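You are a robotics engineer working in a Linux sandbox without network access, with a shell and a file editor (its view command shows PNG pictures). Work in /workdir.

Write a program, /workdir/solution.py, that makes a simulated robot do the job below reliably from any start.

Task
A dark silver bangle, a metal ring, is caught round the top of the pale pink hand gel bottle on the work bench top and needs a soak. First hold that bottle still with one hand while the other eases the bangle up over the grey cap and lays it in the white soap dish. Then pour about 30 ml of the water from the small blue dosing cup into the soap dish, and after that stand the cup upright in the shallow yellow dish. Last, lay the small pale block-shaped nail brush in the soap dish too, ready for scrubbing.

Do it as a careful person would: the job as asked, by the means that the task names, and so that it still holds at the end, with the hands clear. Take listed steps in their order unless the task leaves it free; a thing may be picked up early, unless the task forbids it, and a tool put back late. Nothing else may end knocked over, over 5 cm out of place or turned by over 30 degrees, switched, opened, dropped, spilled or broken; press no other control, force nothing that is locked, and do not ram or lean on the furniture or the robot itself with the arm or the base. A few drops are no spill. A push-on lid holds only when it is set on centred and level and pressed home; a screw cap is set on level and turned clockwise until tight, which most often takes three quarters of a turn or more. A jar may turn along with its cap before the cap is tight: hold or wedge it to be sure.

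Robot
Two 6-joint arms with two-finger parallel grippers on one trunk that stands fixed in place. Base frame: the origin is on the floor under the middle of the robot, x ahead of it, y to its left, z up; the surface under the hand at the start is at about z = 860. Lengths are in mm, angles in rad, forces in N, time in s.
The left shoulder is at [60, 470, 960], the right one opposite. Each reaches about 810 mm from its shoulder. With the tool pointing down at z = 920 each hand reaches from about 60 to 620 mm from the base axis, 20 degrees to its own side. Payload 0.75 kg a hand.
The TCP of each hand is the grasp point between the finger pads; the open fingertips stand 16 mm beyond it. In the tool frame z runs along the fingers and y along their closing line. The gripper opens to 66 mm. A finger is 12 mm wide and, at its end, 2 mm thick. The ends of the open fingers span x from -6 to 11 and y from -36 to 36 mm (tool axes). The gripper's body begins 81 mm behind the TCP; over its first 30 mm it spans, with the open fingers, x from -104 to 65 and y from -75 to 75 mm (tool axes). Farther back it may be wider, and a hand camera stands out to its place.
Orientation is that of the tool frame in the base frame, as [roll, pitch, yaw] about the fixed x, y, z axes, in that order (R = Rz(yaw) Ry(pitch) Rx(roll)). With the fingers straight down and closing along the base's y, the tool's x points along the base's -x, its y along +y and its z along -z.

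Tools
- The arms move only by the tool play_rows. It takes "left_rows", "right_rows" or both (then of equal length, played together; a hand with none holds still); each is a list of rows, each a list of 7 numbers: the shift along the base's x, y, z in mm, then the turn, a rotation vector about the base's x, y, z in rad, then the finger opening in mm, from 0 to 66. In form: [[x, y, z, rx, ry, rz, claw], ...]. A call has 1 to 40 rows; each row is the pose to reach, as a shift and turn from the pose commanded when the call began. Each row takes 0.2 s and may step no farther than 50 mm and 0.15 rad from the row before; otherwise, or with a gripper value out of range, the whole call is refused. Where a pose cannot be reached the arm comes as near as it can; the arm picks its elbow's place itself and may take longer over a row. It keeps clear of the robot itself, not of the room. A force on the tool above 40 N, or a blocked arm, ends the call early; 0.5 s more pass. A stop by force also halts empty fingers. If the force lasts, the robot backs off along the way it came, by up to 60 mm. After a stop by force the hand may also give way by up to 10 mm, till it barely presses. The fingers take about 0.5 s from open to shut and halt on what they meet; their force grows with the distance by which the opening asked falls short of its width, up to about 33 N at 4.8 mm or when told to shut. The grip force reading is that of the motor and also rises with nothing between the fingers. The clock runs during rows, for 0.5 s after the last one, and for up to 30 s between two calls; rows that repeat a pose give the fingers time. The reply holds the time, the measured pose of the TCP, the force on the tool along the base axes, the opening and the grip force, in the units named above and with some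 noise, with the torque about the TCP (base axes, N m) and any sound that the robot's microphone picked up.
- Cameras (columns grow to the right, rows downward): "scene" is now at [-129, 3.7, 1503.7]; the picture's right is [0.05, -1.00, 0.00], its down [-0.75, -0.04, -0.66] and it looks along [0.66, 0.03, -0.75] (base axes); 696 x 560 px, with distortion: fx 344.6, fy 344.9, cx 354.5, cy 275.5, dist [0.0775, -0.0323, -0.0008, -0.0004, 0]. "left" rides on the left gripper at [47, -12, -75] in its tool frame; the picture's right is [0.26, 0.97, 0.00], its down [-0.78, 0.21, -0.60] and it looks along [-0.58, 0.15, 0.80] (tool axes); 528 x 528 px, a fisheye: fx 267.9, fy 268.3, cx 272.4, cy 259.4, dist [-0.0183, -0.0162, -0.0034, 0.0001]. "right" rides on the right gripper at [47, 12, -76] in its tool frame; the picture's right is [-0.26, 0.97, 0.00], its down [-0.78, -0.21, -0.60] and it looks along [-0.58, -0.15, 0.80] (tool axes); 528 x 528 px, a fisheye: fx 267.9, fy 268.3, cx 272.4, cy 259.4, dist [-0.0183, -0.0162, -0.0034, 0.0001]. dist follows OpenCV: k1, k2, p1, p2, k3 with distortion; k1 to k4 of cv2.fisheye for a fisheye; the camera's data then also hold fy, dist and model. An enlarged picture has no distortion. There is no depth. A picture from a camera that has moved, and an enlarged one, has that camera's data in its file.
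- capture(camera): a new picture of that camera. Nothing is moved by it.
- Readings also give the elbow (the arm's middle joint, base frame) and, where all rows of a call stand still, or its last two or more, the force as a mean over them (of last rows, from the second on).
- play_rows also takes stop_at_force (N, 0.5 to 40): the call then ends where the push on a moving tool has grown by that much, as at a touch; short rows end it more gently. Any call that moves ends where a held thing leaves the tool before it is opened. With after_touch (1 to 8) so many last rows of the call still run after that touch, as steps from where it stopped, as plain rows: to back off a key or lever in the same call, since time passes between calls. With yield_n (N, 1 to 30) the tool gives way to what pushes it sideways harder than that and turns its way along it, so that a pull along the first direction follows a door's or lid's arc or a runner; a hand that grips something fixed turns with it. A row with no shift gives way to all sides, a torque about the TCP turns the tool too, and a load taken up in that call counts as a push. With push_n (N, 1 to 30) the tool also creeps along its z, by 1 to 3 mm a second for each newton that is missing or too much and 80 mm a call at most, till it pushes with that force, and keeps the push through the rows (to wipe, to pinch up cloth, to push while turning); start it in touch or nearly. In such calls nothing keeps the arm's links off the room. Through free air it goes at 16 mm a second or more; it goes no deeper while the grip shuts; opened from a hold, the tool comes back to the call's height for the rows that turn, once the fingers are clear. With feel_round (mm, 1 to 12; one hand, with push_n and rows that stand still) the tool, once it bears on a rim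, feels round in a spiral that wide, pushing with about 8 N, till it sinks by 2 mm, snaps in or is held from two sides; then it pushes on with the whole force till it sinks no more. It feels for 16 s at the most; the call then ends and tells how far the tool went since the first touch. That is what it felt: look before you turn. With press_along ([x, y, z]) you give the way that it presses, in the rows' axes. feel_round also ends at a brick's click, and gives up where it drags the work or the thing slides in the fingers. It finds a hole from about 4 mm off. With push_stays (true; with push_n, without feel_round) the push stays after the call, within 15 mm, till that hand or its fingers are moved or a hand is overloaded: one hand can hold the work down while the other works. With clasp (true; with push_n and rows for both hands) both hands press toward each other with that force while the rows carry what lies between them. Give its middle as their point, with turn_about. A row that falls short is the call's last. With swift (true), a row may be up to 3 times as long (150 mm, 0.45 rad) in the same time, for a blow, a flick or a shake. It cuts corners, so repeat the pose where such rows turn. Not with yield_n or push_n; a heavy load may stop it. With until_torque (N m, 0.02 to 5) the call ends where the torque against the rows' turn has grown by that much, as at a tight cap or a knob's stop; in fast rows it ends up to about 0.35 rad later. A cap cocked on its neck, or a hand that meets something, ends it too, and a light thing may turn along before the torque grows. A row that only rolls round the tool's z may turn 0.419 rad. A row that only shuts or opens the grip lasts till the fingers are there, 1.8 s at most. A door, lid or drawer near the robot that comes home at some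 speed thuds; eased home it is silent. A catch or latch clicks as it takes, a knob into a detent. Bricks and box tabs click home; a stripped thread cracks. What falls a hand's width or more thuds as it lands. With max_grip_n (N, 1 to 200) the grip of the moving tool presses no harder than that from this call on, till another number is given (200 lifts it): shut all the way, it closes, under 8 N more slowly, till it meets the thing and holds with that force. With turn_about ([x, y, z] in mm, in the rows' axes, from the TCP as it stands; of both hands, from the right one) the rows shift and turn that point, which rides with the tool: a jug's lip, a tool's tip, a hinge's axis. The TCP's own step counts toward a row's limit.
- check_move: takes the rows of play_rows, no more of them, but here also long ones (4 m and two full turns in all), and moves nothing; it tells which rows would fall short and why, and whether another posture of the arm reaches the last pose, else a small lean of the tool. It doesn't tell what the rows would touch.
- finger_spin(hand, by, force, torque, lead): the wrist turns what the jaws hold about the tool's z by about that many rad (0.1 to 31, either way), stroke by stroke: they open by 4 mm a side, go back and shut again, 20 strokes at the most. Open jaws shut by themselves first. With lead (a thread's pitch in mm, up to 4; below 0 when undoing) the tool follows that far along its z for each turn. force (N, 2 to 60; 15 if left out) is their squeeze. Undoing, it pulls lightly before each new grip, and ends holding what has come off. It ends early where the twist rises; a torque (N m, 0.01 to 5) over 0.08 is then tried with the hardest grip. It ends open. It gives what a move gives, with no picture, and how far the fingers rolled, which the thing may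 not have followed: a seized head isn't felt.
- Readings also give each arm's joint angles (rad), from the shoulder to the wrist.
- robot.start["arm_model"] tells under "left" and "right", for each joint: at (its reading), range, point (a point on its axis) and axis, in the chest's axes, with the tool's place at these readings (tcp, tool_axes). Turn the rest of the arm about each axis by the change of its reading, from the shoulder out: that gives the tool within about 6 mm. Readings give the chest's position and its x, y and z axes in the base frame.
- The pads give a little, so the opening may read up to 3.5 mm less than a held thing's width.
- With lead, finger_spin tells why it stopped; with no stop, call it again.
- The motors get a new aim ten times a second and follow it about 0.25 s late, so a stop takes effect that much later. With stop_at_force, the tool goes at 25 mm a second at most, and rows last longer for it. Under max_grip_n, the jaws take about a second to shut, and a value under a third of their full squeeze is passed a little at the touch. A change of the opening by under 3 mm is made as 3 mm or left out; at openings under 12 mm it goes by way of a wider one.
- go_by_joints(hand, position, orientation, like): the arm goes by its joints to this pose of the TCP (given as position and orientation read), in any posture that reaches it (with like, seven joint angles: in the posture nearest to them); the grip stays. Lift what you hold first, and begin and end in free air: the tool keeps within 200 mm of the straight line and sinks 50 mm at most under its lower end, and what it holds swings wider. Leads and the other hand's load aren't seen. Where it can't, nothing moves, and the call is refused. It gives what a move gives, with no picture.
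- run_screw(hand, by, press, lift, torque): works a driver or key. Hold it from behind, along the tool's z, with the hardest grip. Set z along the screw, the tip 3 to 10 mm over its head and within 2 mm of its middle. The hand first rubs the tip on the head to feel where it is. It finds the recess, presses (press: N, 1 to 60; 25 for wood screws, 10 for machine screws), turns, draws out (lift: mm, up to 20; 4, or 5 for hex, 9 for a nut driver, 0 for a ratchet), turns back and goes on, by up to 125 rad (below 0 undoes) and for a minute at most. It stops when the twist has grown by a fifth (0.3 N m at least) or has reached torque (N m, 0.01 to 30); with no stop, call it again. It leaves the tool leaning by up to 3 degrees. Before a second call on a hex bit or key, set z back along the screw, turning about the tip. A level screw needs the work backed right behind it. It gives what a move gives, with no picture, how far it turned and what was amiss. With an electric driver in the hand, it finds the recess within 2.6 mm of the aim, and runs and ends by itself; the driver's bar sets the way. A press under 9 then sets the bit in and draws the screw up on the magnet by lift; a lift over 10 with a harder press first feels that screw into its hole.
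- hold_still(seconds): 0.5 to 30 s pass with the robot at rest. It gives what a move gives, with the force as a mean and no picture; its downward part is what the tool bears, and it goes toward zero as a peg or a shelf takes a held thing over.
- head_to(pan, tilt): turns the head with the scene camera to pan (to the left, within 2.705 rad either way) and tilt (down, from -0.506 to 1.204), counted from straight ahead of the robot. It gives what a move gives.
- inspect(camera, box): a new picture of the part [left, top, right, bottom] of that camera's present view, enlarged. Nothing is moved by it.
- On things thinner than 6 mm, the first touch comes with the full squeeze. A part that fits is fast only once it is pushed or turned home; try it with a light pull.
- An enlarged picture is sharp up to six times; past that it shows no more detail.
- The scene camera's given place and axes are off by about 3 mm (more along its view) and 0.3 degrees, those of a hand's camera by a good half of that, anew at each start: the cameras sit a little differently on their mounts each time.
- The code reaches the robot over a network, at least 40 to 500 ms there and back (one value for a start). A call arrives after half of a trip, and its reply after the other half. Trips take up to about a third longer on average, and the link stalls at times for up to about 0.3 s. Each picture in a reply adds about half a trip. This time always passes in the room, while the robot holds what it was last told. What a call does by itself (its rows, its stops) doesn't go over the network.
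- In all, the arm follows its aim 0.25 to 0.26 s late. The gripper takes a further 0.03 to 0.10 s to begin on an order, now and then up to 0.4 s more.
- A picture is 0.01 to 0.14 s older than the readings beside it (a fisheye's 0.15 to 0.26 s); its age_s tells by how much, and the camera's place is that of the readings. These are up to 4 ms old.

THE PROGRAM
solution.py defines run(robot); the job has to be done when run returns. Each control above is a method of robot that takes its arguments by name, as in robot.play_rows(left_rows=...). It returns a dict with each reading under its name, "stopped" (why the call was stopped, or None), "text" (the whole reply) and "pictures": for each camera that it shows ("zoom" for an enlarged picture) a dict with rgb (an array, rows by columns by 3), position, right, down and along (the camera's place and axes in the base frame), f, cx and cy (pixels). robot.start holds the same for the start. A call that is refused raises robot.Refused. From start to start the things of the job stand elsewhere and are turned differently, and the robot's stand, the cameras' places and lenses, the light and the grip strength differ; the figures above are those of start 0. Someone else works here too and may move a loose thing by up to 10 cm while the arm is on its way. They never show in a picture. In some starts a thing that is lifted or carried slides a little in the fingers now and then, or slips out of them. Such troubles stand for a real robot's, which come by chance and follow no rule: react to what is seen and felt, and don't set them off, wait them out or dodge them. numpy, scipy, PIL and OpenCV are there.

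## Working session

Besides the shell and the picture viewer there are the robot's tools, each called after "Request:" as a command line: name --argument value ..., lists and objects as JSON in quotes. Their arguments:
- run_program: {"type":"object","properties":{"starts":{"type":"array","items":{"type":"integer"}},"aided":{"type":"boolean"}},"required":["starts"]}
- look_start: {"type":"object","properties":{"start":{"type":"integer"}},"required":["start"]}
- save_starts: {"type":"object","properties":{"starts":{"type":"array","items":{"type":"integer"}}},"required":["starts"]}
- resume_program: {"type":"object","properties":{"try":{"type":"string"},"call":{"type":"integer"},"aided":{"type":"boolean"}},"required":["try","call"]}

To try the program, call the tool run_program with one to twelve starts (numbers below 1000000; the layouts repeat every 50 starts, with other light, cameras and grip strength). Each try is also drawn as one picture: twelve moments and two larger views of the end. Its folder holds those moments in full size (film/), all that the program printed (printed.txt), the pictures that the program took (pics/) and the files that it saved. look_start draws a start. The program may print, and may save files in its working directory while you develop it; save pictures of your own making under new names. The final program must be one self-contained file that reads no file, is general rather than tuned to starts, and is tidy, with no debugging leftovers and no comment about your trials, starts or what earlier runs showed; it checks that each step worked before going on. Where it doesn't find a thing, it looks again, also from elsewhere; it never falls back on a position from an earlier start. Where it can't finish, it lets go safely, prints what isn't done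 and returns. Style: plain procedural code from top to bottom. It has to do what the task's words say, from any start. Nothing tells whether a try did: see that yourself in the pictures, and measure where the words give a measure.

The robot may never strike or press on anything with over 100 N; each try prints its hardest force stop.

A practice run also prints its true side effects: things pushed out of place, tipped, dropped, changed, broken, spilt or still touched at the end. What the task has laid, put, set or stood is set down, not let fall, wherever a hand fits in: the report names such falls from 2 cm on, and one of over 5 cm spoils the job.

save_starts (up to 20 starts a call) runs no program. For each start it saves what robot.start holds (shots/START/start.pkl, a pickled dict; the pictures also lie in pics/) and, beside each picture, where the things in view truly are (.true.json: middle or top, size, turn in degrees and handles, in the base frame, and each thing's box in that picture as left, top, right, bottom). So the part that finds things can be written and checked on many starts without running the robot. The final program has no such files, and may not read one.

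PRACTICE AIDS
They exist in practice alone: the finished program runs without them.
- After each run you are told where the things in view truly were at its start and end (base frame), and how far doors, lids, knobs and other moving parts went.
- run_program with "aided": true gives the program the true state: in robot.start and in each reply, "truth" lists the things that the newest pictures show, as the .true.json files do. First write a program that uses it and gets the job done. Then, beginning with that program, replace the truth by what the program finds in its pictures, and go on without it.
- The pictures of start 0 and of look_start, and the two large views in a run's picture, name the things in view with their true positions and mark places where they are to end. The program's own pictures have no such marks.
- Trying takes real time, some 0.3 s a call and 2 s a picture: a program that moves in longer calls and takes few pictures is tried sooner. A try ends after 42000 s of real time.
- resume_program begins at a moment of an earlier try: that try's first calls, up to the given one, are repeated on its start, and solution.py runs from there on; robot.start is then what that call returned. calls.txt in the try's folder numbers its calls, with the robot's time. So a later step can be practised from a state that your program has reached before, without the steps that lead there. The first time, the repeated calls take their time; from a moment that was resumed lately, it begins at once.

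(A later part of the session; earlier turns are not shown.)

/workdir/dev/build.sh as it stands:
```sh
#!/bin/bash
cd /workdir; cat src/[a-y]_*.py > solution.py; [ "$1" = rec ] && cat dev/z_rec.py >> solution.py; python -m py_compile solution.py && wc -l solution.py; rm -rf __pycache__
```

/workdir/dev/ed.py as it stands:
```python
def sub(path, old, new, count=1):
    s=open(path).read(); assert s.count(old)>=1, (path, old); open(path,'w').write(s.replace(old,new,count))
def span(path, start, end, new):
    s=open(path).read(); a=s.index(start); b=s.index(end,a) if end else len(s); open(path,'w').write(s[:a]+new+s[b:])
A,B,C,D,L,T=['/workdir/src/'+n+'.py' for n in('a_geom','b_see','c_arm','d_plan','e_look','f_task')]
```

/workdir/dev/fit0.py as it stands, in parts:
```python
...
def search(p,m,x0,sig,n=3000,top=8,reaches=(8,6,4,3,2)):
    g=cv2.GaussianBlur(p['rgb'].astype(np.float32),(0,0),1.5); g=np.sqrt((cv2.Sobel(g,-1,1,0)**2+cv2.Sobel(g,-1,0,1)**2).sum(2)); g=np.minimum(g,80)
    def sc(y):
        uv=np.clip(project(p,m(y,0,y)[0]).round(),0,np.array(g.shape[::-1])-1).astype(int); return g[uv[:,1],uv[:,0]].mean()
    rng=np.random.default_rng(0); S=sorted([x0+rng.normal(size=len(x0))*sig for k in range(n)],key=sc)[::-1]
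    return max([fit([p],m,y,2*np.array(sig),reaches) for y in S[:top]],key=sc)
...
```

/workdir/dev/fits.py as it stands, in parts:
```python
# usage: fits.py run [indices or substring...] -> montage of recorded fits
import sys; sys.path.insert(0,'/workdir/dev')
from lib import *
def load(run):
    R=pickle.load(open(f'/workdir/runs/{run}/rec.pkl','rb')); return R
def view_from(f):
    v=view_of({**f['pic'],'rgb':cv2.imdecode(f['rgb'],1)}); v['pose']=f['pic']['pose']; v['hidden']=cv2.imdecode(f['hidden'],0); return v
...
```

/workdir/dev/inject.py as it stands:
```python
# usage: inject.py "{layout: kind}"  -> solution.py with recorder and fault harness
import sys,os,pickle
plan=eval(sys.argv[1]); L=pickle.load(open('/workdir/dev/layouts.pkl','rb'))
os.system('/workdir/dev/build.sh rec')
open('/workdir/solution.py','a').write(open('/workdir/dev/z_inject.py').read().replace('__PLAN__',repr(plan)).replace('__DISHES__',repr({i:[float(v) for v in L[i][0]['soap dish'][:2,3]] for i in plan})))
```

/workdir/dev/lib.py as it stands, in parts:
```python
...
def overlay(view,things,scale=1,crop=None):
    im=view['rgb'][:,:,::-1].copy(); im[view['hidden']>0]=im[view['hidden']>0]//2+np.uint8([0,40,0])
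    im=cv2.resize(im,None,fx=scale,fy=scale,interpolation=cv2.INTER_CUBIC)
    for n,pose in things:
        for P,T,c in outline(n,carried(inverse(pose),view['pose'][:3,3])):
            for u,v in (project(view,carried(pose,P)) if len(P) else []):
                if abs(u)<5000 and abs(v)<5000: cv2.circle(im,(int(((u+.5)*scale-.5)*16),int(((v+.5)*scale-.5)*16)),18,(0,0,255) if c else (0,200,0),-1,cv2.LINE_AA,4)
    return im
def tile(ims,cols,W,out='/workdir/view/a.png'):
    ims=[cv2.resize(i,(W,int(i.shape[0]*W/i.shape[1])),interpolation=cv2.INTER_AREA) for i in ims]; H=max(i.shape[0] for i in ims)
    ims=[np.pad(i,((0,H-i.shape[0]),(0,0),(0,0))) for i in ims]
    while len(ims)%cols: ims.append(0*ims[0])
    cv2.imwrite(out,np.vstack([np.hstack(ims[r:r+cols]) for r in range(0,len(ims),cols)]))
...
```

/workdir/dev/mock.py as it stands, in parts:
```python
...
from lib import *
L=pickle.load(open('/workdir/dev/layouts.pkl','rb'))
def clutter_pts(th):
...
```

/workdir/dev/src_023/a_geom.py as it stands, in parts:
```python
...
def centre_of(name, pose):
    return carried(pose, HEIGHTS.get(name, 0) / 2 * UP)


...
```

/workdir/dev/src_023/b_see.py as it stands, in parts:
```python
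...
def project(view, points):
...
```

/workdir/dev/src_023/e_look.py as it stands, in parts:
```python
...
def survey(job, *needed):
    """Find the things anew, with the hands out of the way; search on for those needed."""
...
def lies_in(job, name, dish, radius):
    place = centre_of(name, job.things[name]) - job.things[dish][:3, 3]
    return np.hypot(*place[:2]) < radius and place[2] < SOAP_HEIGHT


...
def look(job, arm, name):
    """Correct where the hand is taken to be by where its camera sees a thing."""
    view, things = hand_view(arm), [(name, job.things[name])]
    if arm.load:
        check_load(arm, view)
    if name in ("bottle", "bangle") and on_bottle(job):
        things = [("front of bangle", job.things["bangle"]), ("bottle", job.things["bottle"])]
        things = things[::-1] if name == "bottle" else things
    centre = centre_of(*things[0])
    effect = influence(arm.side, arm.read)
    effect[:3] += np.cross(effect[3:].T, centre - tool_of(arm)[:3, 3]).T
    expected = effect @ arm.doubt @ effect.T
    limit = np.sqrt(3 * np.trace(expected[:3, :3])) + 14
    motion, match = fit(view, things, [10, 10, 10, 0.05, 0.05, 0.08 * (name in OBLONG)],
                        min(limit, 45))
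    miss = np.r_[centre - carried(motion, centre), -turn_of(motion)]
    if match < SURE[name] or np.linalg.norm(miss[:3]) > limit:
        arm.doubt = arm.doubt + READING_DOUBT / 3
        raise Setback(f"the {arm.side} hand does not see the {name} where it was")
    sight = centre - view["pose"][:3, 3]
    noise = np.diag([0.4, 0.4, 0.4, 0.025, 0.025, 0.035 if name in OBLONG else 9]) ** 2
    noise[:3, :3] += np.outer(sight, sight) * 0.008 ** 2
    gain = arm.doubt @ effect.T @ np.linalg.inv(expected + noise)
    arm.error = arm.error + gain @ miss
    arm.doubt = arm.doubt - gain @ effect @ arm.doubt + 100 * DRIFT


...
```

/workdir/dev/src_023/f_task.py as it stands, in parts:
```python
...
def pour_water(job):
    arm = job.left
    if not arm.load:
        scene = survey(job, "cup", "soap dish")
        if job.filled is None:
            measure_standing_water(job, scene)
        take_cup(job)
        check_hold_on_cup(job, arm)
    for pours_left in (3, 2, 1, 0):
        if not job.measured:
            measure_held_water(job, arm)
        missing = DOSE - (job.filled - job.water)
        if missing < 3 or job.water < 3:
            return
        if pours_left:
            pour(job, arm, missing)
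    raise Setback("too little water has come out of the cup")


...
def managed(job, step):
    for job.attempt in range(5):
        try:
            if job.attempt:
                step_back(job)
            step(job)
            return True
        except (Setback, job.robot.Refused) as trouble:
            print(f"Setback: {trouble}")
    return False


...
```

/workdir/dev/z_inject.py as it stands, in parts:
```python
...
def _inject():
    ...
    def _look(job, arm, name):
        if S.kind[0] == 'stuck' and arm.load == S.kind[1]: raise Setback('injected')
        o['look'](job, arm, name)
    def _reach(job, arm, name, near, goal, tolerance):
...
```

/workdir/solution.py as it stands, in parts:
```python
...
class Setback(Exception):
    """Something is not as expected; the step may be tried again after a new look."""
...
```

```bash
cd /workdir; grep -n "lay_brush\|THINGS\|PRINT\|step_back" runs/024_start454/log.txt | grep -v "travel\|unmoved" | awk '$1+0>0' | sed -n '8,70p' | cut -c1-210
```

```text
141:188.9 #83 plan step_back/survey/park/rise l cost 1.2 az -55 lean 55 reach 354
142:190.8 #84 move step_back/survey/park/rise l to [420.8 250.4 200. ] miss(tool) [-0.6  1.4  0.4] 0.3deg w 66.0 F [ 0.7 -1.6 -8.3]
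149:194.8 #86 THINGS {'bottle': [443, -197, 0], 'soap dish': [439, -28, 0], 'yellow dish': [306, 198, 0], 'brush': [309, -46, 0], 'bangle': [439, -28, 12], 'cup': [464, 187, 0]}
156:194.8 #90 THINGS {'bottle': [443, -197, 0], 'soap dish': [439, -28, 0], 'yellow dish': [306, 198, 0], 'brush': [309, -46, 0], 'bangle': [439, -28, 12], 'cup': [465, 185, 0]}
220:290.0 #126 THINGS {'bottle': [443, -197, 0], 'soap dish': [439, -28, 0], 'yellow dish': [306, 198, 0], 'brush': [309, -46, 0], 'bangle': [439, -28, 12], 'cup': [306, 198, 3]}
222:290.0 #128 FIT 80 lay_brush/survey/find/seen_from_head/placed soap dish match 0.66 d [-0.  0. -0.] rot [ 0. -0.  0.] search 27
225:290.0 #129 FIT 83 lay_brush/survey/find/seen_from_head/placed brush match 0.95 d [0. 0. 0.] rot [-0. -0. -0.] search 27
226:290.0 #129 THINGS {'bottle': [443, -197, 0], 'soap dish': [439, -28, 0], 'yellow dish': [306, 198, 0], 'brush': [309, -46, 0], 'bangle': [439, -28, 12], 'cup': [306, 198, 3]}
227:290.0 #129 plan lay_brush/take_brush r width 24 az 28 lean 0
228:290.0 #129 plan lay_brush/take_brush/lookout r cost 0.4 az 28 lean 0 reach 553
230:310.6 #131 FIT 84 lay_brush/take_brush/look brush match 0.94 d [-8.  -1.4 22.4] rot [-4.6  8.2 -0.5] search 31
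232:314.4 #132 move lay_brush/take_brush r to [311.8 -43.8  51.2] miss(tool) [ 1.7 -2.8  0.7] 0.5deg w 42.1 F [2.2 4.4 6.4]
233:314.4 #133 FIT 85 lay_brush/take_brush/look brush match 0.15 d [16.1 14.1  6.7] rot [-0.  -0.1  0.4] search 21
234:314.4 #133 PRINT Setback: the right hand does not see the brush where it was
235:317.0 #134 CLAW step_back/release r 54.1 None -> 54.1 grip 0.0
236:318.5 #135 move step_back/release r to [311.2 -47.1  94.9] miss(tool) [-1.6  1.6  0.9] 0.6deg w 54.1 F [-1.9 -2.  -9.2]
237:318.5 #135 plan step_back/survey/park/rise r cost 1.3 az -28 lean 0 reach 556
238:320.3 #136 move step_back/survey/park/rise r to [311.9 -75.  200. ] miss(tool) [-2.5  1.1 -1.8] 0.3deg w 54.1 F [ -2.5  -2.9 -10.1]
245:324.2 #139 FIT 91 step_back/survey/find/seen_from_head/placed brush match 0.00 d [-0.2 -0.1 -0. ] rot [-0.   0.   0.4] search 27
246:324.2 #139 FIT 92 step_back/survey/find/seen_from_head/placed brush match 0.01 d [-0.1  3.8 -0. ] rot [ 0.   0.  -1.3] search 27
247:324.2 #139 FIT 93 step_back/survey/find/seen_from_head/placed brush match 0.00 d [ 3.6 -2.4 -0. ] rot [-0.   0.   0.1] search 27
248:324.2 #139 FIT 94 step_back/survey/find/seen_from_head/placed brush match 0.03 d [-8.6  0.8 -0. ] rot [-0.   0.   0.3] search 27
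249:324.2 #139 FIT 95 step_back/survey/find/seen_from_head/placed brush match 0.01 d [ 3.8 -1.7  0. ] rot [ 0.  -0.  -0.2] search 27
250:324.2 #139 FIT 96 step_back/survey/find/seen_from_head/placed brush match 0.00 d [ 0.7 -4.3  0. ] rot [0.  0.  0.3] search 27
251:324.2 #140 FIT 97 step_back/survey/find/seen_from_head/placed brush match 0.97 d [-1.2 -1.4  0. ] rot [ 0.  -0.   0.2] search 27
252:324.2 #140 THINGS {'bottle': [443, -197, 0], 'soap dish': [439, -28, 0], 'yellow dish': [306, 198, 0], 'brush': [353, 31, 0], 'bangle': [439, -28, 12], 'cup': [306, 198, 3]}
254:324.2 #142 FIT 99 lay_brush/survey/find/seen_from_head/placed soap dish match 0.67 d [ 0.  0. -0.] rot [ 0. -0. -0.] search 27
257:324.2 #143 FIT 102 lay_brush/survey/find/seen_from_head/placed brush match 0.97 d [-0. -0.  0.] rot [ 0. -0.  0.] search 27
258:324.2 #143 THINGS {'bottle': [443, -197, 0], 'soap dish': [439, -28, 0], 'yellow dish': [306, 198, 0], 'brush': [353, 31, 0], 'bangle': [439, -28, 12], 'cup': [306, 198, 3]}
259:324.2 #143 plan lay_brush/take_brush r width 24 az 30 lean 12
260:324.2 #143 plan lay_brush/take_brush/lookout r cost 1.8 az 30 lean 12 reach 558
262:349.4 #145 FIT 103 lay_brush/take_brush/look brush match 0.94 d [-6.8 -1.2  9.9] rot [-3.9  5.3 -0.8] search 38
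264:353.6 #146 move lay_brush/take_brush r to [346.8  27.1  51.9] miss(tool) [ 1.9 -0.8  1.9] 0.4deg w 42.4 F [-15.9 -28.7  -6.8]
265:353.6 #147 FIT 104 lay_brush/take_brush/look brush match 0.97 d [  1.1  -0.1 -24.3] rot [ 0.8 -2.2 -0.8] search 22
266:353.6 #147 PRINT Setback: the right hand does not see the brush where it was
267:355.7 #148 CLAW step_back/release r 54.4 None -> 54.5 grip 0.0
268:357.3 #149 move step_back/release r to [338.2  21.1  93.7] miss(tool) [-1.1  0.1  2. ] 0.1deg w 54.5 F [ -1.3  -3.4 -10.6]
269:357.3 #149 plan step_back/survey/park/rise r cost 1.7 az 31 lean 12 reach 554
270:359.3 #150 move step_back/survey/park/rise r to [268.7 -48.8 200. ] miss(tool) [-3.2  2.  -7.6] 0.7deg w 54.5 F [10.3 21.9  8.6]
273:363.3 #153 FIT 106 step_back/survey/find/seen_from_head/placed bottle match 0.80 d [ 0.1 -0.   0. ] rot [-0. -0. -0.] search 27
278:363.3 #153 THINGS {'bottle': [443, -197, 0], 'soap dish': [439, -28, 0], 'yellow dish': [306, 198, 0], 'brush': [353, 31, 0], 'bangle': [439, -28, 12], 'cup': [306, 198, 3]}
280:363.3 #155 FIT 112 lay_brush/survey/find/seen_from_head/placed soap dish match 0.67 d [ 0. -0. -0.] rot [ 0. -0. -0.] search 27
283:363.3 #156 FIT 115 lay_brush/survey/find/seen_from_head/placed brush match 0.97 d [ 0. -0.  0.] rot [ 0. -0. -0.] search 27
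284:363.3 #156 THINGS {'bottle': [443, -197, 0], 'soap dish': [439, -28, 0], 'yellow dish': [306, 198, 0], 'brush': [353, 31, 0], 'bangle': [439, -28, 12], 'cup': [306, 198, 3]}
285:363.3 #156 plan lay_brush/take_brush r width 24 az 30 lean 12
286:363.3 #156 plan lay_brush/take_brush/lookout r cost 2.0 az 30 lean 12 reach 567
288:380.9 #158 FIT 116 lay_brush/take_brush/look brush match 0.96 d [ 4.   3.6 -5.1] rot [-4.6  4.9 -1.3] search 38
290:385.5 #159 move lay_brush/take_brush r to [346.8  27.1  51.9] miss(tool) [ 5.2 -1.5  0.7] 0.3deg w 42.4 F [-18.8 -32.   -8.4]
291:385.5 #160 FIT 117 lay_brush/take_brush/look brush match 0.95 d [ -7.6  -6.2 -18.2] rot [ 0.6 -1.9 -0.5] search 22
293:387.9 #161 move lay_brush/take_brush/settle r to [346.8  27.1  51.9] miss(tool) [-0.5 -0.7 -0.8] 0.1deg w 42.4 F [17.  30.9  3.3]
294:389.9 #162 move lay_brush/take_brush r to [353.1  30.8  17.7] miss(tool) [ 1.7 -0.2 -0.7] 0.3deg w 42.4 F [1.2 4.3 6.6]
295:391.8 #163 CLAW lay_brush/take_brush/take/grip r 0.0 15 -> 23.3 grip 11.8
296:393.8 #164 move lay_brush/take_brush r to [346.8  27.1  51.9] miss(tool) [-2.   0.2  0.2] 0.3deg w 23.3 F [ 0.6 -1.5 -8.7]
297:393.8 #165 HOLD 118 lay_brush/take_brush brush matches 0.28>0.91 d [ 1.9 -1.1  8.3] rot [-1.2 -7.  -0.2] w 23.3
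298:393.8 #165 plan lay_brush/lay_in_soap_dish/rise r cost 1.6 az 31 lean 12 reach 551
299:396.8 #166 move lay_brush/lay_in_soap_dish/rise r to [277.9 -42.1 200. ] miss(tool) [-5.5  3.4 -6.1] 0.9deg w 23.3 F [ 4.3  7.5 -2.6]
300:396.8 #166 plan lay_brush/lay_in_soap_dish/plan r cost 3.3 az 64 lean 16 reach 556
301:396.8 #166 plan lay_brush/lay_in_soap_dish/lookout r cost 1.9 az 64 lean 16 reach 556
303:400.1 #168 HOLD 119 lay_brush/lay_in_soap_dish/look brush matches 0.90>0.93 kept w 23.3
304:400.1 #168 FIT 120 lay_brush/lay_in_soap_dish/look soap dish match 0.84 d [4.8 3.4 1. ] rot [-2.8 -0.6 -3.7] search 24
306:404.5 #169 move lay_brush/lay_in_soap_dish r to [438.8 -31.4  86.6] miss(tool) [ 4.1 -0.5 -0.1] 0.2deg w 23.3 F [-17.9 -20.4  -5.9]
307:404.5 #170 HOLD 121 lay_brush/lay_in_soap_dish/look brush matches 0.92>0.93 kept w 23.3
308:404.5 #170 FIT 122 lay_brush/lay_in_soap_dish/look soap dish match 0.86 d [-4.  -2.8 -3.6] rot [-2.  -0.6 -4.4] search 20
```

```bash
cd /workdir; for d in runs/012_* runs/020_* runs/021_* runs/023_* runs/024_*; do [ -f $d/log.txt ] || continue; echo -n "${d##*start} "; grep "FIT.*take_brush/look\|HOLD.*lay_brush/take_brush " $d/log.txt | sed -E 's/.*match ([0-9.]+) d \[ *([^]]*)\].*search ([0-9]+)/\1 [\2] \3 |/; s/.*HOLD.*matches ([^ ]*) (kept|d \[[^]]*\]).*/H \2/' | tr -s ' ' | tr '\n' ' '; echo; done | cut -c1-200
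```

```text
152 0.98 [-1. -2.5 1.6] 30 | 0.99 [-0.6 -1. -4.1] 21 | H kept 
156 0.93 [-3. 2.4 3.3] 30 | 0.97 [-1.4 -2.1 -2.7] 21 | H d [0.1 2.5 0.6] 
158 0.95 [-1.4 -0.3 1.8] 32 | 0.97 [1.1 -1.9 -3. ] 22 | H d [-1.4 1.8 1.7] 
163 0.95 [-1.5 -7.5 2.7] 31 | 0.98 [0.5 -1.3 -6.2] 21 | H d [ 0.3 -1.4 0.6] 
164 0.97 [2.6 0.9 4.2] 34 | 0.96 [0.4 -1.9 -4.3] 21 | H d [ 0. -0.2 4.7] 
169 0.98 [-4.5 6.2 5.6] 32 | 0.87 [-2.1 -0.6 -4.3] 21 | H d [ 0.7 2.2 -2.6] 
171 0.90 [1. 1.6 3.5] 30 | 0.37 [-25.8 26.4 -5. ] 22 | 0.98 [-1.4 0.3 -0.1] 38 | 0.98 [0.5 0.3 -3.3] 22 | H d [-1.5 1.4 2.1] 
173 0.86 [-4. 3. 2.] 30 | 0.99 [-0.8 -1.7 -3.7] 21 | H d [ 1. -0.3 0.1] 
181 0.95 [2.6 -0.6 0.8] 32 | 0.96 [0.9 -0.7 -2.1] 21 | H d [ 0.2 -0.1 0. ] 
187 0.98 [-6. 5.5 2.6] 30 | 0.04 [0.5 -0.4 -1.9] 21 | 0.97 [-2. -0.3 7.5] 37 | 0.98 [-5.7 0. -10.3] 22 | H d [-0.9 -0.3 1.8] 
190 0.97 [-1.5 -0.3 -0.6] 31 | 0.93 [1. -0.7 -2.7] 21 | H d [-0.4 -1.5 -1.1] 
198 0.95 [-1.3 0.2 6.4] 31 | 0.97 [-1.5 0.8 -4.6] 21 | H kept 
302 0.97 [1.2 -1.1 5.6] 30 | 0.99 [0.8 -0.2 -4.9] 21 | H kept 
305 0.92 [0.1 0.7 6.4] 32 | 0.99 [0.8 -0.8 -6.1] 22 | H d [-0.1 2. 0.2] 
311 0.96 [-0.6 -3. -1. ] 31 | 0.98 [-1.5 1.2 -1.1] 21 | H d [0.3 3.8 0.8] 
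316 0.98 [-3.8 4.5 1.1] 30 | 0.99 [-2. -0.9 -2.7] 21 | H d [-0.8 -0.5 1.7] 
318 0.98 [-3.9 -6.2 1.1] 32 | 0.97 [2. 0.6 -2. ] 22 | H d [-1.1 -1.3 1.2] 
322 0.92 [0.7 -2.3 4.5] 31 | 0.98 [1. -1.3 -5.1] 21 | H d [0.3 2.5 2.7] 
325 0.97 [-2.7 2.2 2.3] 30 | 0.99 [-1.5 0.3 -2.2] 21 | H kept 
329 0.98 [-2.6 3.4 6.2] 29 | 0.99 [-2.6 -1.7 -4.9] 21 | H d [-0.3 -2.2 1.4] 
333 0.98 [1.2 0.5 2.1] 31 | 0.99 [-0.2 -0.4 -5.2] 21 | H d [-0.1 1.1 0.2] 
334 0.90 [-2.6 4.5 25.5] 31 | 0.88 [-4.6 -1.8 -14.3] 21 | H d [-1.4 1.3 4. ] 
342 0.98 [5.8 -2. -1.4] 31 | 0.99 [0.5 0.9 -0.8] 21 | H d [0.5 3.5 0.5] 
347 0.99 [-4.1 -2.9 4. ] 30 | 0.02 [-3.9 2.4 -1. ] 21 | 0.98 [0.8 -0.9 3.3] 37 | 0.98 [-3.9 -0.9 -6.9] 22 | H d [-0.6 -0.9 2.9] 
400 0.98 [-5.3 -1.2 5.8] 30 | 0.02 [2.1 1.9 2.7] 21 | 0.98 [0.3 -0.4 -0.1] 37 | 0.99 [-5. 1.2 -4.3] 22 | H d [-0.1 0.3 2.3] 
402 0.98 [-3.3 -7.7 6.6] 30 | 0.99 [0.5 -0.7 -7.9] 21 | H d [ 0.7 -2. 3.7] 
405 0.94 [5.2 2.8 3.3] 31 | 0.99 [1.2 -0.3 -4. ] 22 | H d [ 1.1 -0.4 0.4] 
407 0.97 [4.7 -1.6 5. ] 36 | 0.99 [-0.7 -0. -4.8] 22 | 0.95 [0.4 0.5 4.7] 35 | 0.03 [-3.2 4.6 0.9] 22 | 0.97 [-1.6 2. 6.9] 29 | 0.99 [-2.1 -1.2 -3. ] 21 | H d [-1.1 -1.6 1.2] 
409 0.94 [2.5 -0. 8.2] 32 | 0.96 [0.3 -3. -8.3] 21 | H d [-0.2 0.8 2.1] 0.96 [-1.7 1.5 6.6] 31 | 0.98 [3.3 -2.1 -6.6] 21 | H d [0. 1.5 1.5] 
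410 0.97 [15.9 6.4 10.2] 31 | 0.98 [2.2 -1.9 -3.5] 22 | H d [ 0.4 -0.6 1.3] 0.73 [-5.4 -7.7 16.6] 31 | 0.74 [7.1 -6.3 -0.5] 21 | 0.72 [11.3 -3.1 -27. ] 28 | 0.65 [-13.4 24.2 3. ] 41 | 0.75 [2.8 4.5 7.
411 0.98 [-2.1 -2.4 -1.2] 31 | 0.98 [-2.1 1.8 -2.2] 21 | H d [-1.3 2.7 0.5] 
412 0.97 [-3.1 3.4 3.5] 32 | 0.98 [-0.9 0.8 -4.2] 21 | H d [-0.7 2.4 1.4] 
420 
426 0.97 [-0.7 6.8 0.8] 35 | 0.97 [-0.8 0.4 -3.7] 22 | H d [-0.3 0.6 0.9] 
427 
429 0.97 [-4.4 0.5 8.6] 29 | 0.99 [-1.7 0.1 -5.8] 21 | H d [-0.8 0.5 1.8] 
456 0.88 [-1.5 -3.3 10.1] 31 | 0.92 [0.1 -1.3 -8.8] 21 | H d [-0.4 2.9 2.5] 
460 0.97 [4. 3.2 5. ] 31 | 0.06 [16.7 -4.6 -0.8] 22 | 0.99 [-1.6 -2.2 1. ] 30 | 0.99 [1. 0.5 -4.3] 21 | H d [-0.1 3.6 0.8] 
462 0.97 [3.9 0.2 0.2] 30 | 0.98 [-0.1 0.4 -2.5] 21 | H d [-1.5 3.6 0.9] 
463 0.90 [4.6 -7.1 22.7] 31 | 0.94 [-1.2 1.2 -17. ] 21 | H d [-0.2 1.6 4.3] 
464 0.93 [-1.5 0.6 8. ] 34 | 0.95 [-0.8 -3.2 -7.4] 21 | H d [-0.6 1.6 1.6] 
473 0.89 [-4. -4.6 10.2] 30 | 0.03 [8.4 0.2 3.3] 21 | 0.94 [-1.2 -1.5 4.2] 38 | 0.98 [2.3 -6.1 -15.1] 22 | H d [ 1. -0.5 2.3] 
474 0.85 [-3.4 4.6 24.2] 29 | 0.96 [-0.2 2.1 -13.7] 21 | H d [-0.7 -0.8 7.7] 
477 0.97 [-0.1 -0. 0.8] 30 | 0.98 [-0.5 0.2 -3.3] 21 | H d [-1.4 0.6 0.7] 
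481 0.94 [2.3 -0.5 1.8] 32 | 0.96 [1.9 -0.1 -2.2] 21 | H d [-1.3 1.9 0.2] 
487 0.98 [-4.4 3.4 2.4] 30 | 0.99 [-2.4 -1.5 -4.1] 21 | H kept 
490 0.97 [-1.7 -0.4 -1.3] 31 | 0.95 [1.9 -0.3 -2.4] 21 | H d [ 0.4 -1.7 2.6] 
498 0.97 [1. -0.5 2.2] 31 | 0.97 [0.3 -0. -2.7] 21 | H d [-0.6 -3.4 0.8] 
360 0.98 [4.4 4. 11.6] 30 | 0.96 [1. -2.5 -6.6] 22 | H d [ 0.4 -1.2 0.3] 
373 0.89 [-2.5 1.9 2.9] 30 | 0.99 [-0.1 -3. -6.5] 21 | H d [ 0.5 -2.7 0.6] 
376 0.98 [2.1 -1. -2.6] 30 | 0.96 [-1.6 0.2 -0.7] 21 | H d [-1.1 -0.3 0.2] 
377 
451 0.97 [0.4 -2.6 1.1] 30 | 0.98 [-1.4 -0.8 -2.9] 21 | H d [-0.8 0.5 1.4] 
453 0.97 [-1.4 -5.3 4.8] 29 | 0.97 [1. 2.8 -5.1] 21 | H d [-0.1 -0.6 1. ] 
454 0.94 [-8. -1.4 22.4] 31 | 0.15 [16.1 14.1 6.7] 21 | 0.94 [-6.8 -1.2 9.9] 38 | 0.97 [1.1 -0.1 -24.3] 22 | 0.96 [4. 3.6 -5.1] 38 | 0.95 [-7.6 -6.2 -18.2] 22 | H d [ 1.9 -1.1 8.3] 
458 0.95 [-4.4 -2.8 3.6] 29 | 0.96 [-1.4 -0.7 -3.4] 21 | H d [-1.1 -0.3 0.1] 
459 0.96 [-0.4 0.4 8.9] 32 | 0.96 [0.6 -2.2 -7.3] 21 | H d [0.5 1.6 1.5] 
465 0.97 [-1.6 -3.5 4.2] 30 | 0.98 [-1. -1.3 -1.9] 21 | H d [ 0. -2. 1.3] 
467 0.97 [1.1 -4.2 6.6] 32 | 0.99 [-1.7 -2. -4.9] 21 | H d [ 0.3 -1.9 1. ] 
469 0.97 [-4.3 6.1 6.2] 32 | 0.88 [-2.5 -0.6 -6. ] 21 | H d [ 0.9 -1.5 2.7] 
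```

```bash
cd /workdir; export OMP_NUM_THREADS=1 OPENBLAS_NUM_THREADS=1; cat dev/fits.py | head -20
cat > /tmp/br.py <<'E'
import sys; sys.path.insert(0,'/workdir/dev')
from lib import *
from fits import load, view_from
ims=[]
for run in sys.argv[1:]:
    F=load(run)['fits']; fs=[f for f in F if f['phase'].endswith('take_brush/look') and f['match']>0.6][-2:]
    for f in fs:
        v=view_from(f); pose=f['motion']@f['things'][0][1]; c=project(v,centre_of('brush',pose))[0]; r=np.linalg.norm(pose[:3,3]-v['pose'][:3,3]); h=int(42*268/r)
        S=5; im=overlay(v,[('brush',pose)],S); x,y=(c*S).astype(int); im=cv2.getRectSubPix(im,(2*h*S,2*h*S),(float(x),float(y))); im=cv2.resize(im,(420,420),interpolation=cv2.INTER_AREA)
        cv2.putText(im,run.split('start')[1]+' r%.0f'%r,(5,22),0,.75,(255,0,255),2); ims.append(im)
tile(ims,4,420)
E
python /tmp/br.py 023_start474 024_start454 023_start463 020_start334 023_start456 023_start498
```

```text
# usage: fits.py run [indices or substring...] -> montage of recorded fits
import sys; sys.path.insert(0,'/workdir/dev')
from lib import *
def load(run):
    R=pickle.load(open(f'/workdir/runs/{run}/rec.pkl','rb')); return R
def view_from(f):
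    v=view_of({**f['pic'],'rgb':cv2.imdecode(f['rgb'],1)}); v['pose']=f['pic']['pose']; v['hidden']=cv2.imdecode(f['hidden'],0); return v
def drawn(f,label=''):
    v=view_from(f)
    im=overlay(v,[(n,f['motion']@p) for n,p in f['things']])
    if im.shape[1]>600: im=np.ascontiguousarray(im[:,68:628])
    cv2.putText(im,'%s %s %.2f'%(label,f['things'][0][0],f['match']),(5,22),0,.75,(255,0,255),2); return im
if __name__=='__main__':
    ims=[]
    for run in sys.argv[1].split(','):
        F=load(run)['fits']
        for k,f in enumerate(F):
            if any((a.isdigit() and int(a)==k) or (not a.isdigit() and a in f['phase']+':'+f['things'][0][0]) for a in sys.argv[2:]): ims.append(drawn(f,run.split('start')[1]+'/%d'%k))
    cols=min(len(ims),4 if len(ims)<=12 else 5); tile(ims,cols,min(528,1700//cols))
```

View /workdir/view/a.png

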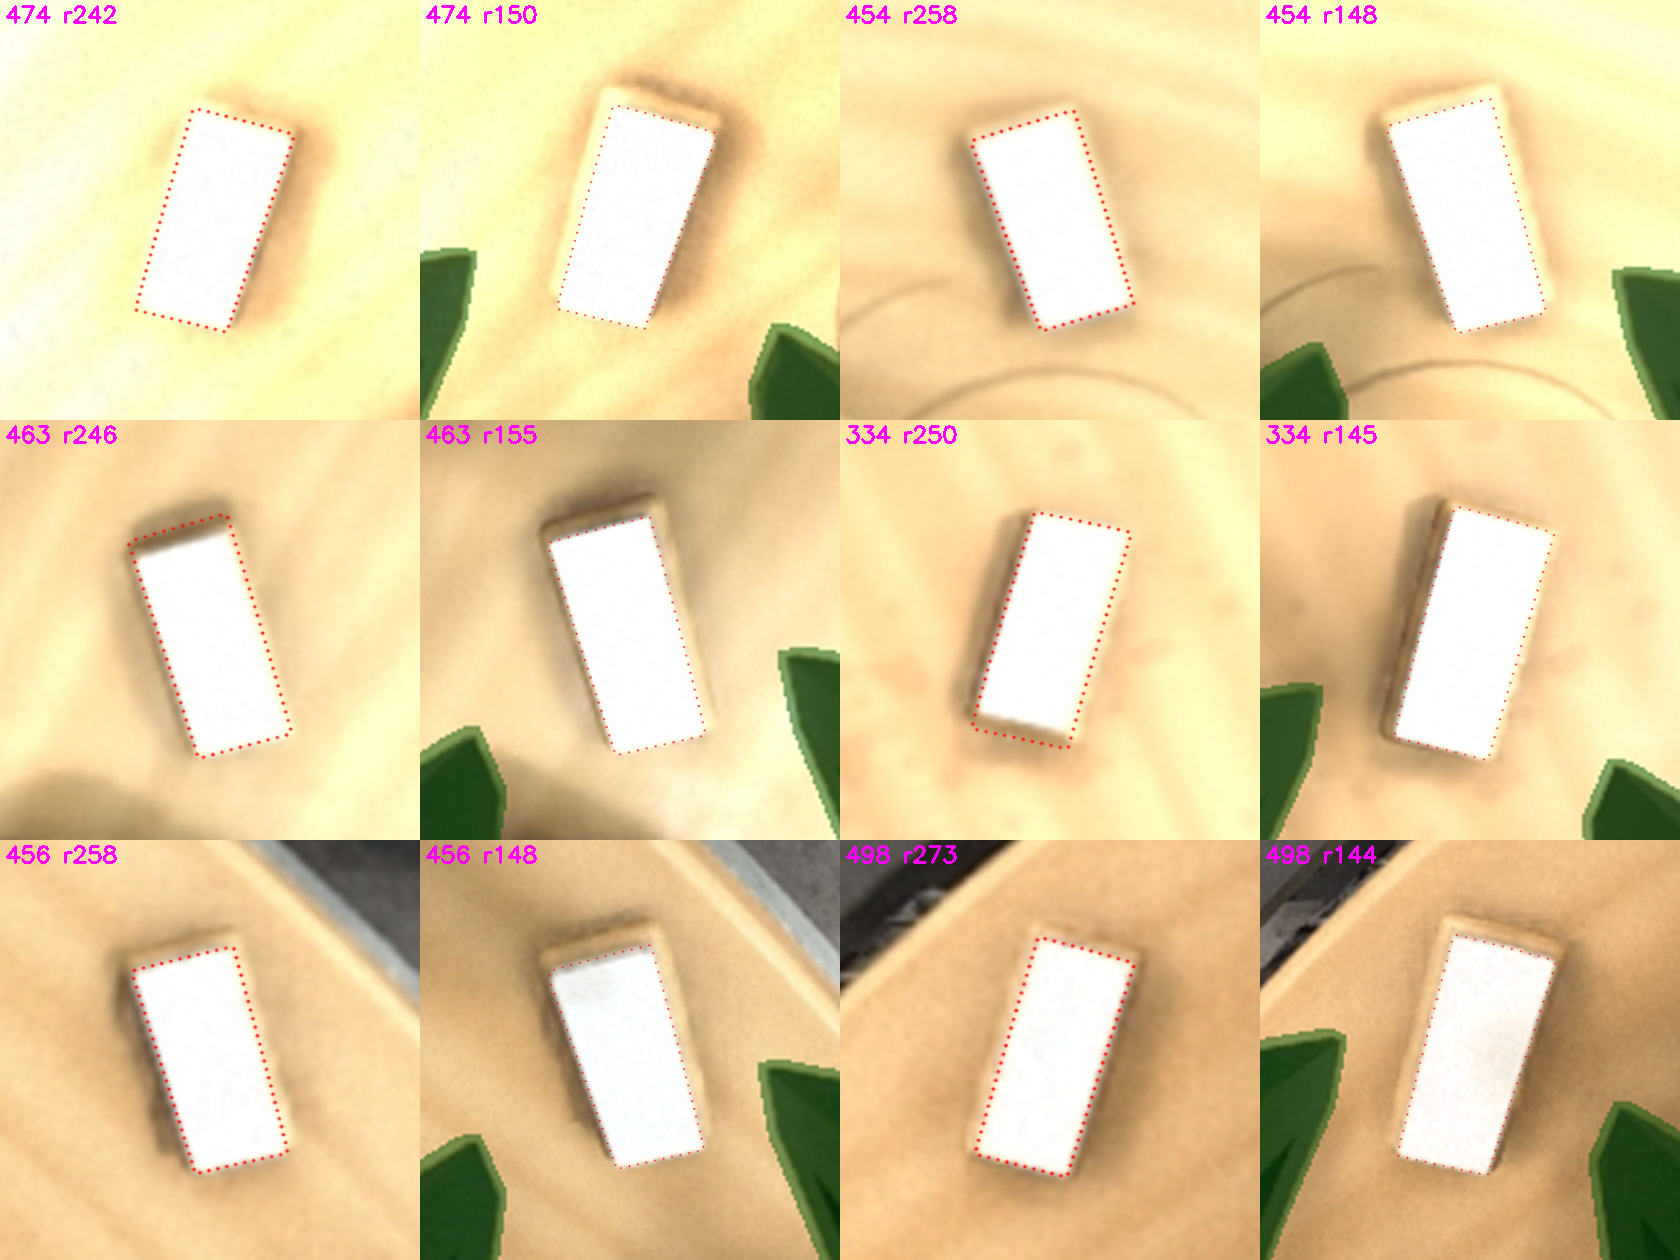

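```bash
cd /workdir; export OMP_NUM_THREADS=1 OPENBLAS_NUM_THREADS=1
cat > /tmp/brz.py <<'E'
import sys,re; sys.path.insert(0,'/workdir/dev')
from lib import *
rows=[]
for d in sorted(glob.glob('/workdir/runs/0[12][01234]_*')):
    if not d.split('/')[-1][:3] in('012','020','021','023','024'): continue
    try: log=open(d+'/log.txt').read().splitlines()
    except Exception: continue
    num=lambda s:np.array(s.split(),float)
    err={}; looks=[]; 
    for k,l in enumerate(log):
        m=re.search(r'FIT \d+ lay_brush/take_brush/look brush match (\S+) d \[([^\]]*)\]',l)
        if m and ' err ' in log[k+1]:
            e=re.search(r'err (\w) \[([^\]]*)\]',log[k+1]); looks.append((num(m[2]),err.get(e[1],np.zeros(3)),num(e[2])))
        e=re.search(r'err (\w) \[([^\]]*)\]',l)
        if e: err[e[1]]=num(e[2])
        h=re.search(r'HOLD \d+ lay_brush/take_brush brush matches \S+ (kept|d \[([^\]]*)\])',l)
        if h and len(looks)>=2:
            (d1,p0,p1),(d2,_,p2)=looks[-2:]; hz=0 if h[1]=='kept' else num(h[2])[2]
            m2=p1[2]-d2[2]; rows.append((int(d.split('start')[1]),p0[2],p0[2]-d1[2],p1[2],m2,p2[2],hz,p2[2]+hz)); break
R=np.array(rows); print('start prior far post1 near post2 hold final'); 
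for r in R[np.argsort(R[:,6])][[0,1,2,20,25,30,-8,-7,-6,-5,-4,-3,-2,-1]]: print(r.round(1))
for n,c in(('prior',1),('far',2),('near',4),('post2',5)): x=R[:,7]-R[:,c]; print(n,'final-x mean %.1f sd %.1f min %.1f max %.1f'%(x.mean(),x.std(),x.min(),x.max()))
A=np.c_[R[:,[1,2,4]],np.ones(len(R))]; w=np.linalg.lstsq(A,R[:,7],rcond=None)[0]; print(w,(R[:,7]-A@w).std(),(R[:,7]-A@w).max())
for w in([.34,.05,.61],[.2,.05,.75],[.1,.02,.88],[0,0,1]): x=R[:,7]-A[:,:3]@w; print(w,'mean %.1f sd %.1f min %.1f max %.1f'%(x.mean(),x.std(),x.min(),x.max()))
E
python /tmp/brz.py
```

```text
start prior far post1 near post2 hold final
[169.   -9.9 -15.5  -8.   -3.7  -4.   -2.6  -6.6]
[190.   -8.2  -7.6   2.3   5.    2.9  -1.1   1.8]
[181.    2.2   1.4  -2.3  -0.2   0.7   0.    0.7]
[163.   -6.3  -9.   -4.5   1.7   1.    0.6   1.6]
[426.   -4.8  -5.6  -7.5  -3.8  -4.    0.9  -3.1]
[407.    5.8  -1.1  -0.4   2.6   1.1   1.2   2.3]
[469.  -10.4 -16.6  -8.6  -2.6  -3.    2.7  -0.3]
[347.   -6.1  -9.4  -8.3  -1.4  -1.    2.9   1.9]
[402.    1.4  -5.2  -3.3   4.6   3.2   3.7   6.9]
[334.    4.  -21.5 -15.9  -1.6  -3.8   4.    0.2]
[463.   -4.8 -27.5 -17.9  -0.9  -3.5   4.3   0.8]
[164.    2.3  -1.9  -4.7  -0.4  -0.6   4.7   4.1]
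[474.   -3.6 -27.8 -19.2  -5.5  -7.1   7.7   0.6]
[454.  -27.8 -22.7 -23.9  -5.7  -6.5   8.3   1.8]
prior final-x mean 3.9 sd 6.2 min -7.3 max 29.6
far final-x mean 8.4 sd 7.2 min -5.0 max 28.4
near final-x mean 0.8 sd 1.8 min -3.2 max 7.5
post2 final-x mean 1.4 sd 1.8 min -2.6 max 8.3
[ 0.   -0.04  0.85  0.48] 1.6754719881599445 5.280298588179832
[0.34, 0.05, 0.61] mean 2.3 sd 3.0 min -2.8 max 15.9
[0.2, 0.05, 0.75] mean 1.8 sd 2.4 min -1.8 max 12.8
[0.1, 0.02, 0.88] mean 1.3 sd 2.0 min -2.0 max 10.1
[0, 0, 1] mean 0.8 sd 1.8 min -3.2 max 7.5
```

```bash
cd /workdir; export OMP_NUM_THREADS=1 OPENBLAS_NUM_THREADS=1; python - <<'E'
import sys; sys.path.insert(0,'dev')
from ed import *
sub(L,"""    noise[:3, :3] += np.outer(sight, sight) * 0.008 ** 2
""","""    # From afar the brush is too small for its size to tell its distance.
    speck = name == "brush" and np.linalg.norm(sight) > 200
    noise[:3, :3] += np.outer(sight, sight) * (0.06 if speck else 0.008) ** 2
""")
sub(T,"""    if not arm.load:
        scene = survey(job, "cup", "soap dish")
        if job.filled is None:""","""    scene = survey(job, "cup", "soap dish", "yellow dish")
    if not arm.load:
        if job.filled is None:""")
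sub(T,"""    if not arm.load:
        survey(job, "cup", "yellow dish")
        if lies_in(""","""    if job.attempt:
        survey(job, "cup", "yellow dish")
    if not arm.load:
        if lies_in(""")
import pickle
Ls=pickle.load(open('dev/layouts.pkl','rb'))
for i in (24,4,13,34,7,5,22,41,39): print(i,Ls[i][0]['soap dish'][:2,3])
E
sed -n '/^def pour_water/,/^# ---.*brush/p' src/f_task.py
```

```text
24 [490.  70.]
4 [440. -30.]
13 [488. -82.]
34 [390.  20.]
7 [440.  20.]
5 [360.  39.]
22 [440.  70.]
41 [433. -12.]
39 [490.  20.]
def pour_water(job):
    arm = job.left
    scene = survey(job, "cup", "soap dish", "yellow dish")
    if not arm.load:
        if job.filled is None:
            measure_standing_water(job, scene)
        take_cup(job)
        check_hold_on_cup(job, arm)
    for pours_left in (3, 2, 1, 0):
        if not job.measured:
            measure_held_water(job, arm)
        missing = DOSE - (job.filled - job.water)
        if missing < 3 or job.water < 3:
            return
        if pours_left:
            pour(job, arm, missing)
    raise Setback("too little water has come out of the cup")


def standings(job, arm):
    """Ways to stand the held cup in the middle of the yellow dish and to draw the hand back."""
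    dish, options = job.things["yellow dish"], []
    outward = bearing(dish[:3, 3] - SHOULDERS[arm.side])
    for offset in degrees(-80, 81, 10):
        turn = cup_turn(arm, outward + offset)
        goal = pose_of(dish[:3, 3] + (YELLOW_FLOOR + 0.5) * UP - turn @ arm.hold[:3, 3], turn)
        near = shifted(goal, 35 * UP)
        options.append((offset ** 2 + effort(tool_of(arm), near), [near, goal, backed(goal, 55)]))
    return cheapest(job, arm, options, OPEN, ("yellow dish",))


def stand_cup(job):
    arm = job.left
    if job.attempt:
        survey(job, "cup", "yellow dish")
    if not arm.load:
        if lies_in(job, "cup", "yellow dish", 22):
            return
        take_cup(job)
    approach(job, arm, "yellow dish", standings(job, arm)[0])
    near, goal, _ = standings(job, arm)
    if effort(tool_of(arm), near) > 0.2:
        move(arm, near, 20)
        look(job, arm, "yellow dish")
    move(arm, goal, 10)
    settle(arm, goal, 3.5, 1)
    release(job, arm, arm.width + 16, 55)
    survey(job, "cup", "yellow dish")
    if not lies_in(job, "cup", "yellow dish", 22):
        raise Setback("the cup does not stand in the yellow dish")


# ---------------------------------------------------------------- the brush
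```

```bash
cd /workdir; python - <<'E'
import sys; sys.path.insert(0,'dev')
from ed import *
p='/workdir/dev/z_inject.py'
sub(p,"        o['look'](job, arm, name)","""        if S.kind[0] == 'once' and not S.done and (arm.load, name) == S.kind[1:]:
            S.n = getattr(S, 'n', 0) + 1
            if S.n == 2: S.done = True; raise Setback('injected once')
        o['look'](job, arm, name)""")
E
python dev/inject.py "{24:('none',), 4:('none',), 13:('none',), 34:('none',), 7:('stuck','bangle'), 5:('once','cup','yellow dish'), 22:('once','cup','soap dish'), 41:('once',None,'bangle'), 39:('once',None,'bottle')}"
```

```text
1624 solution.py
```

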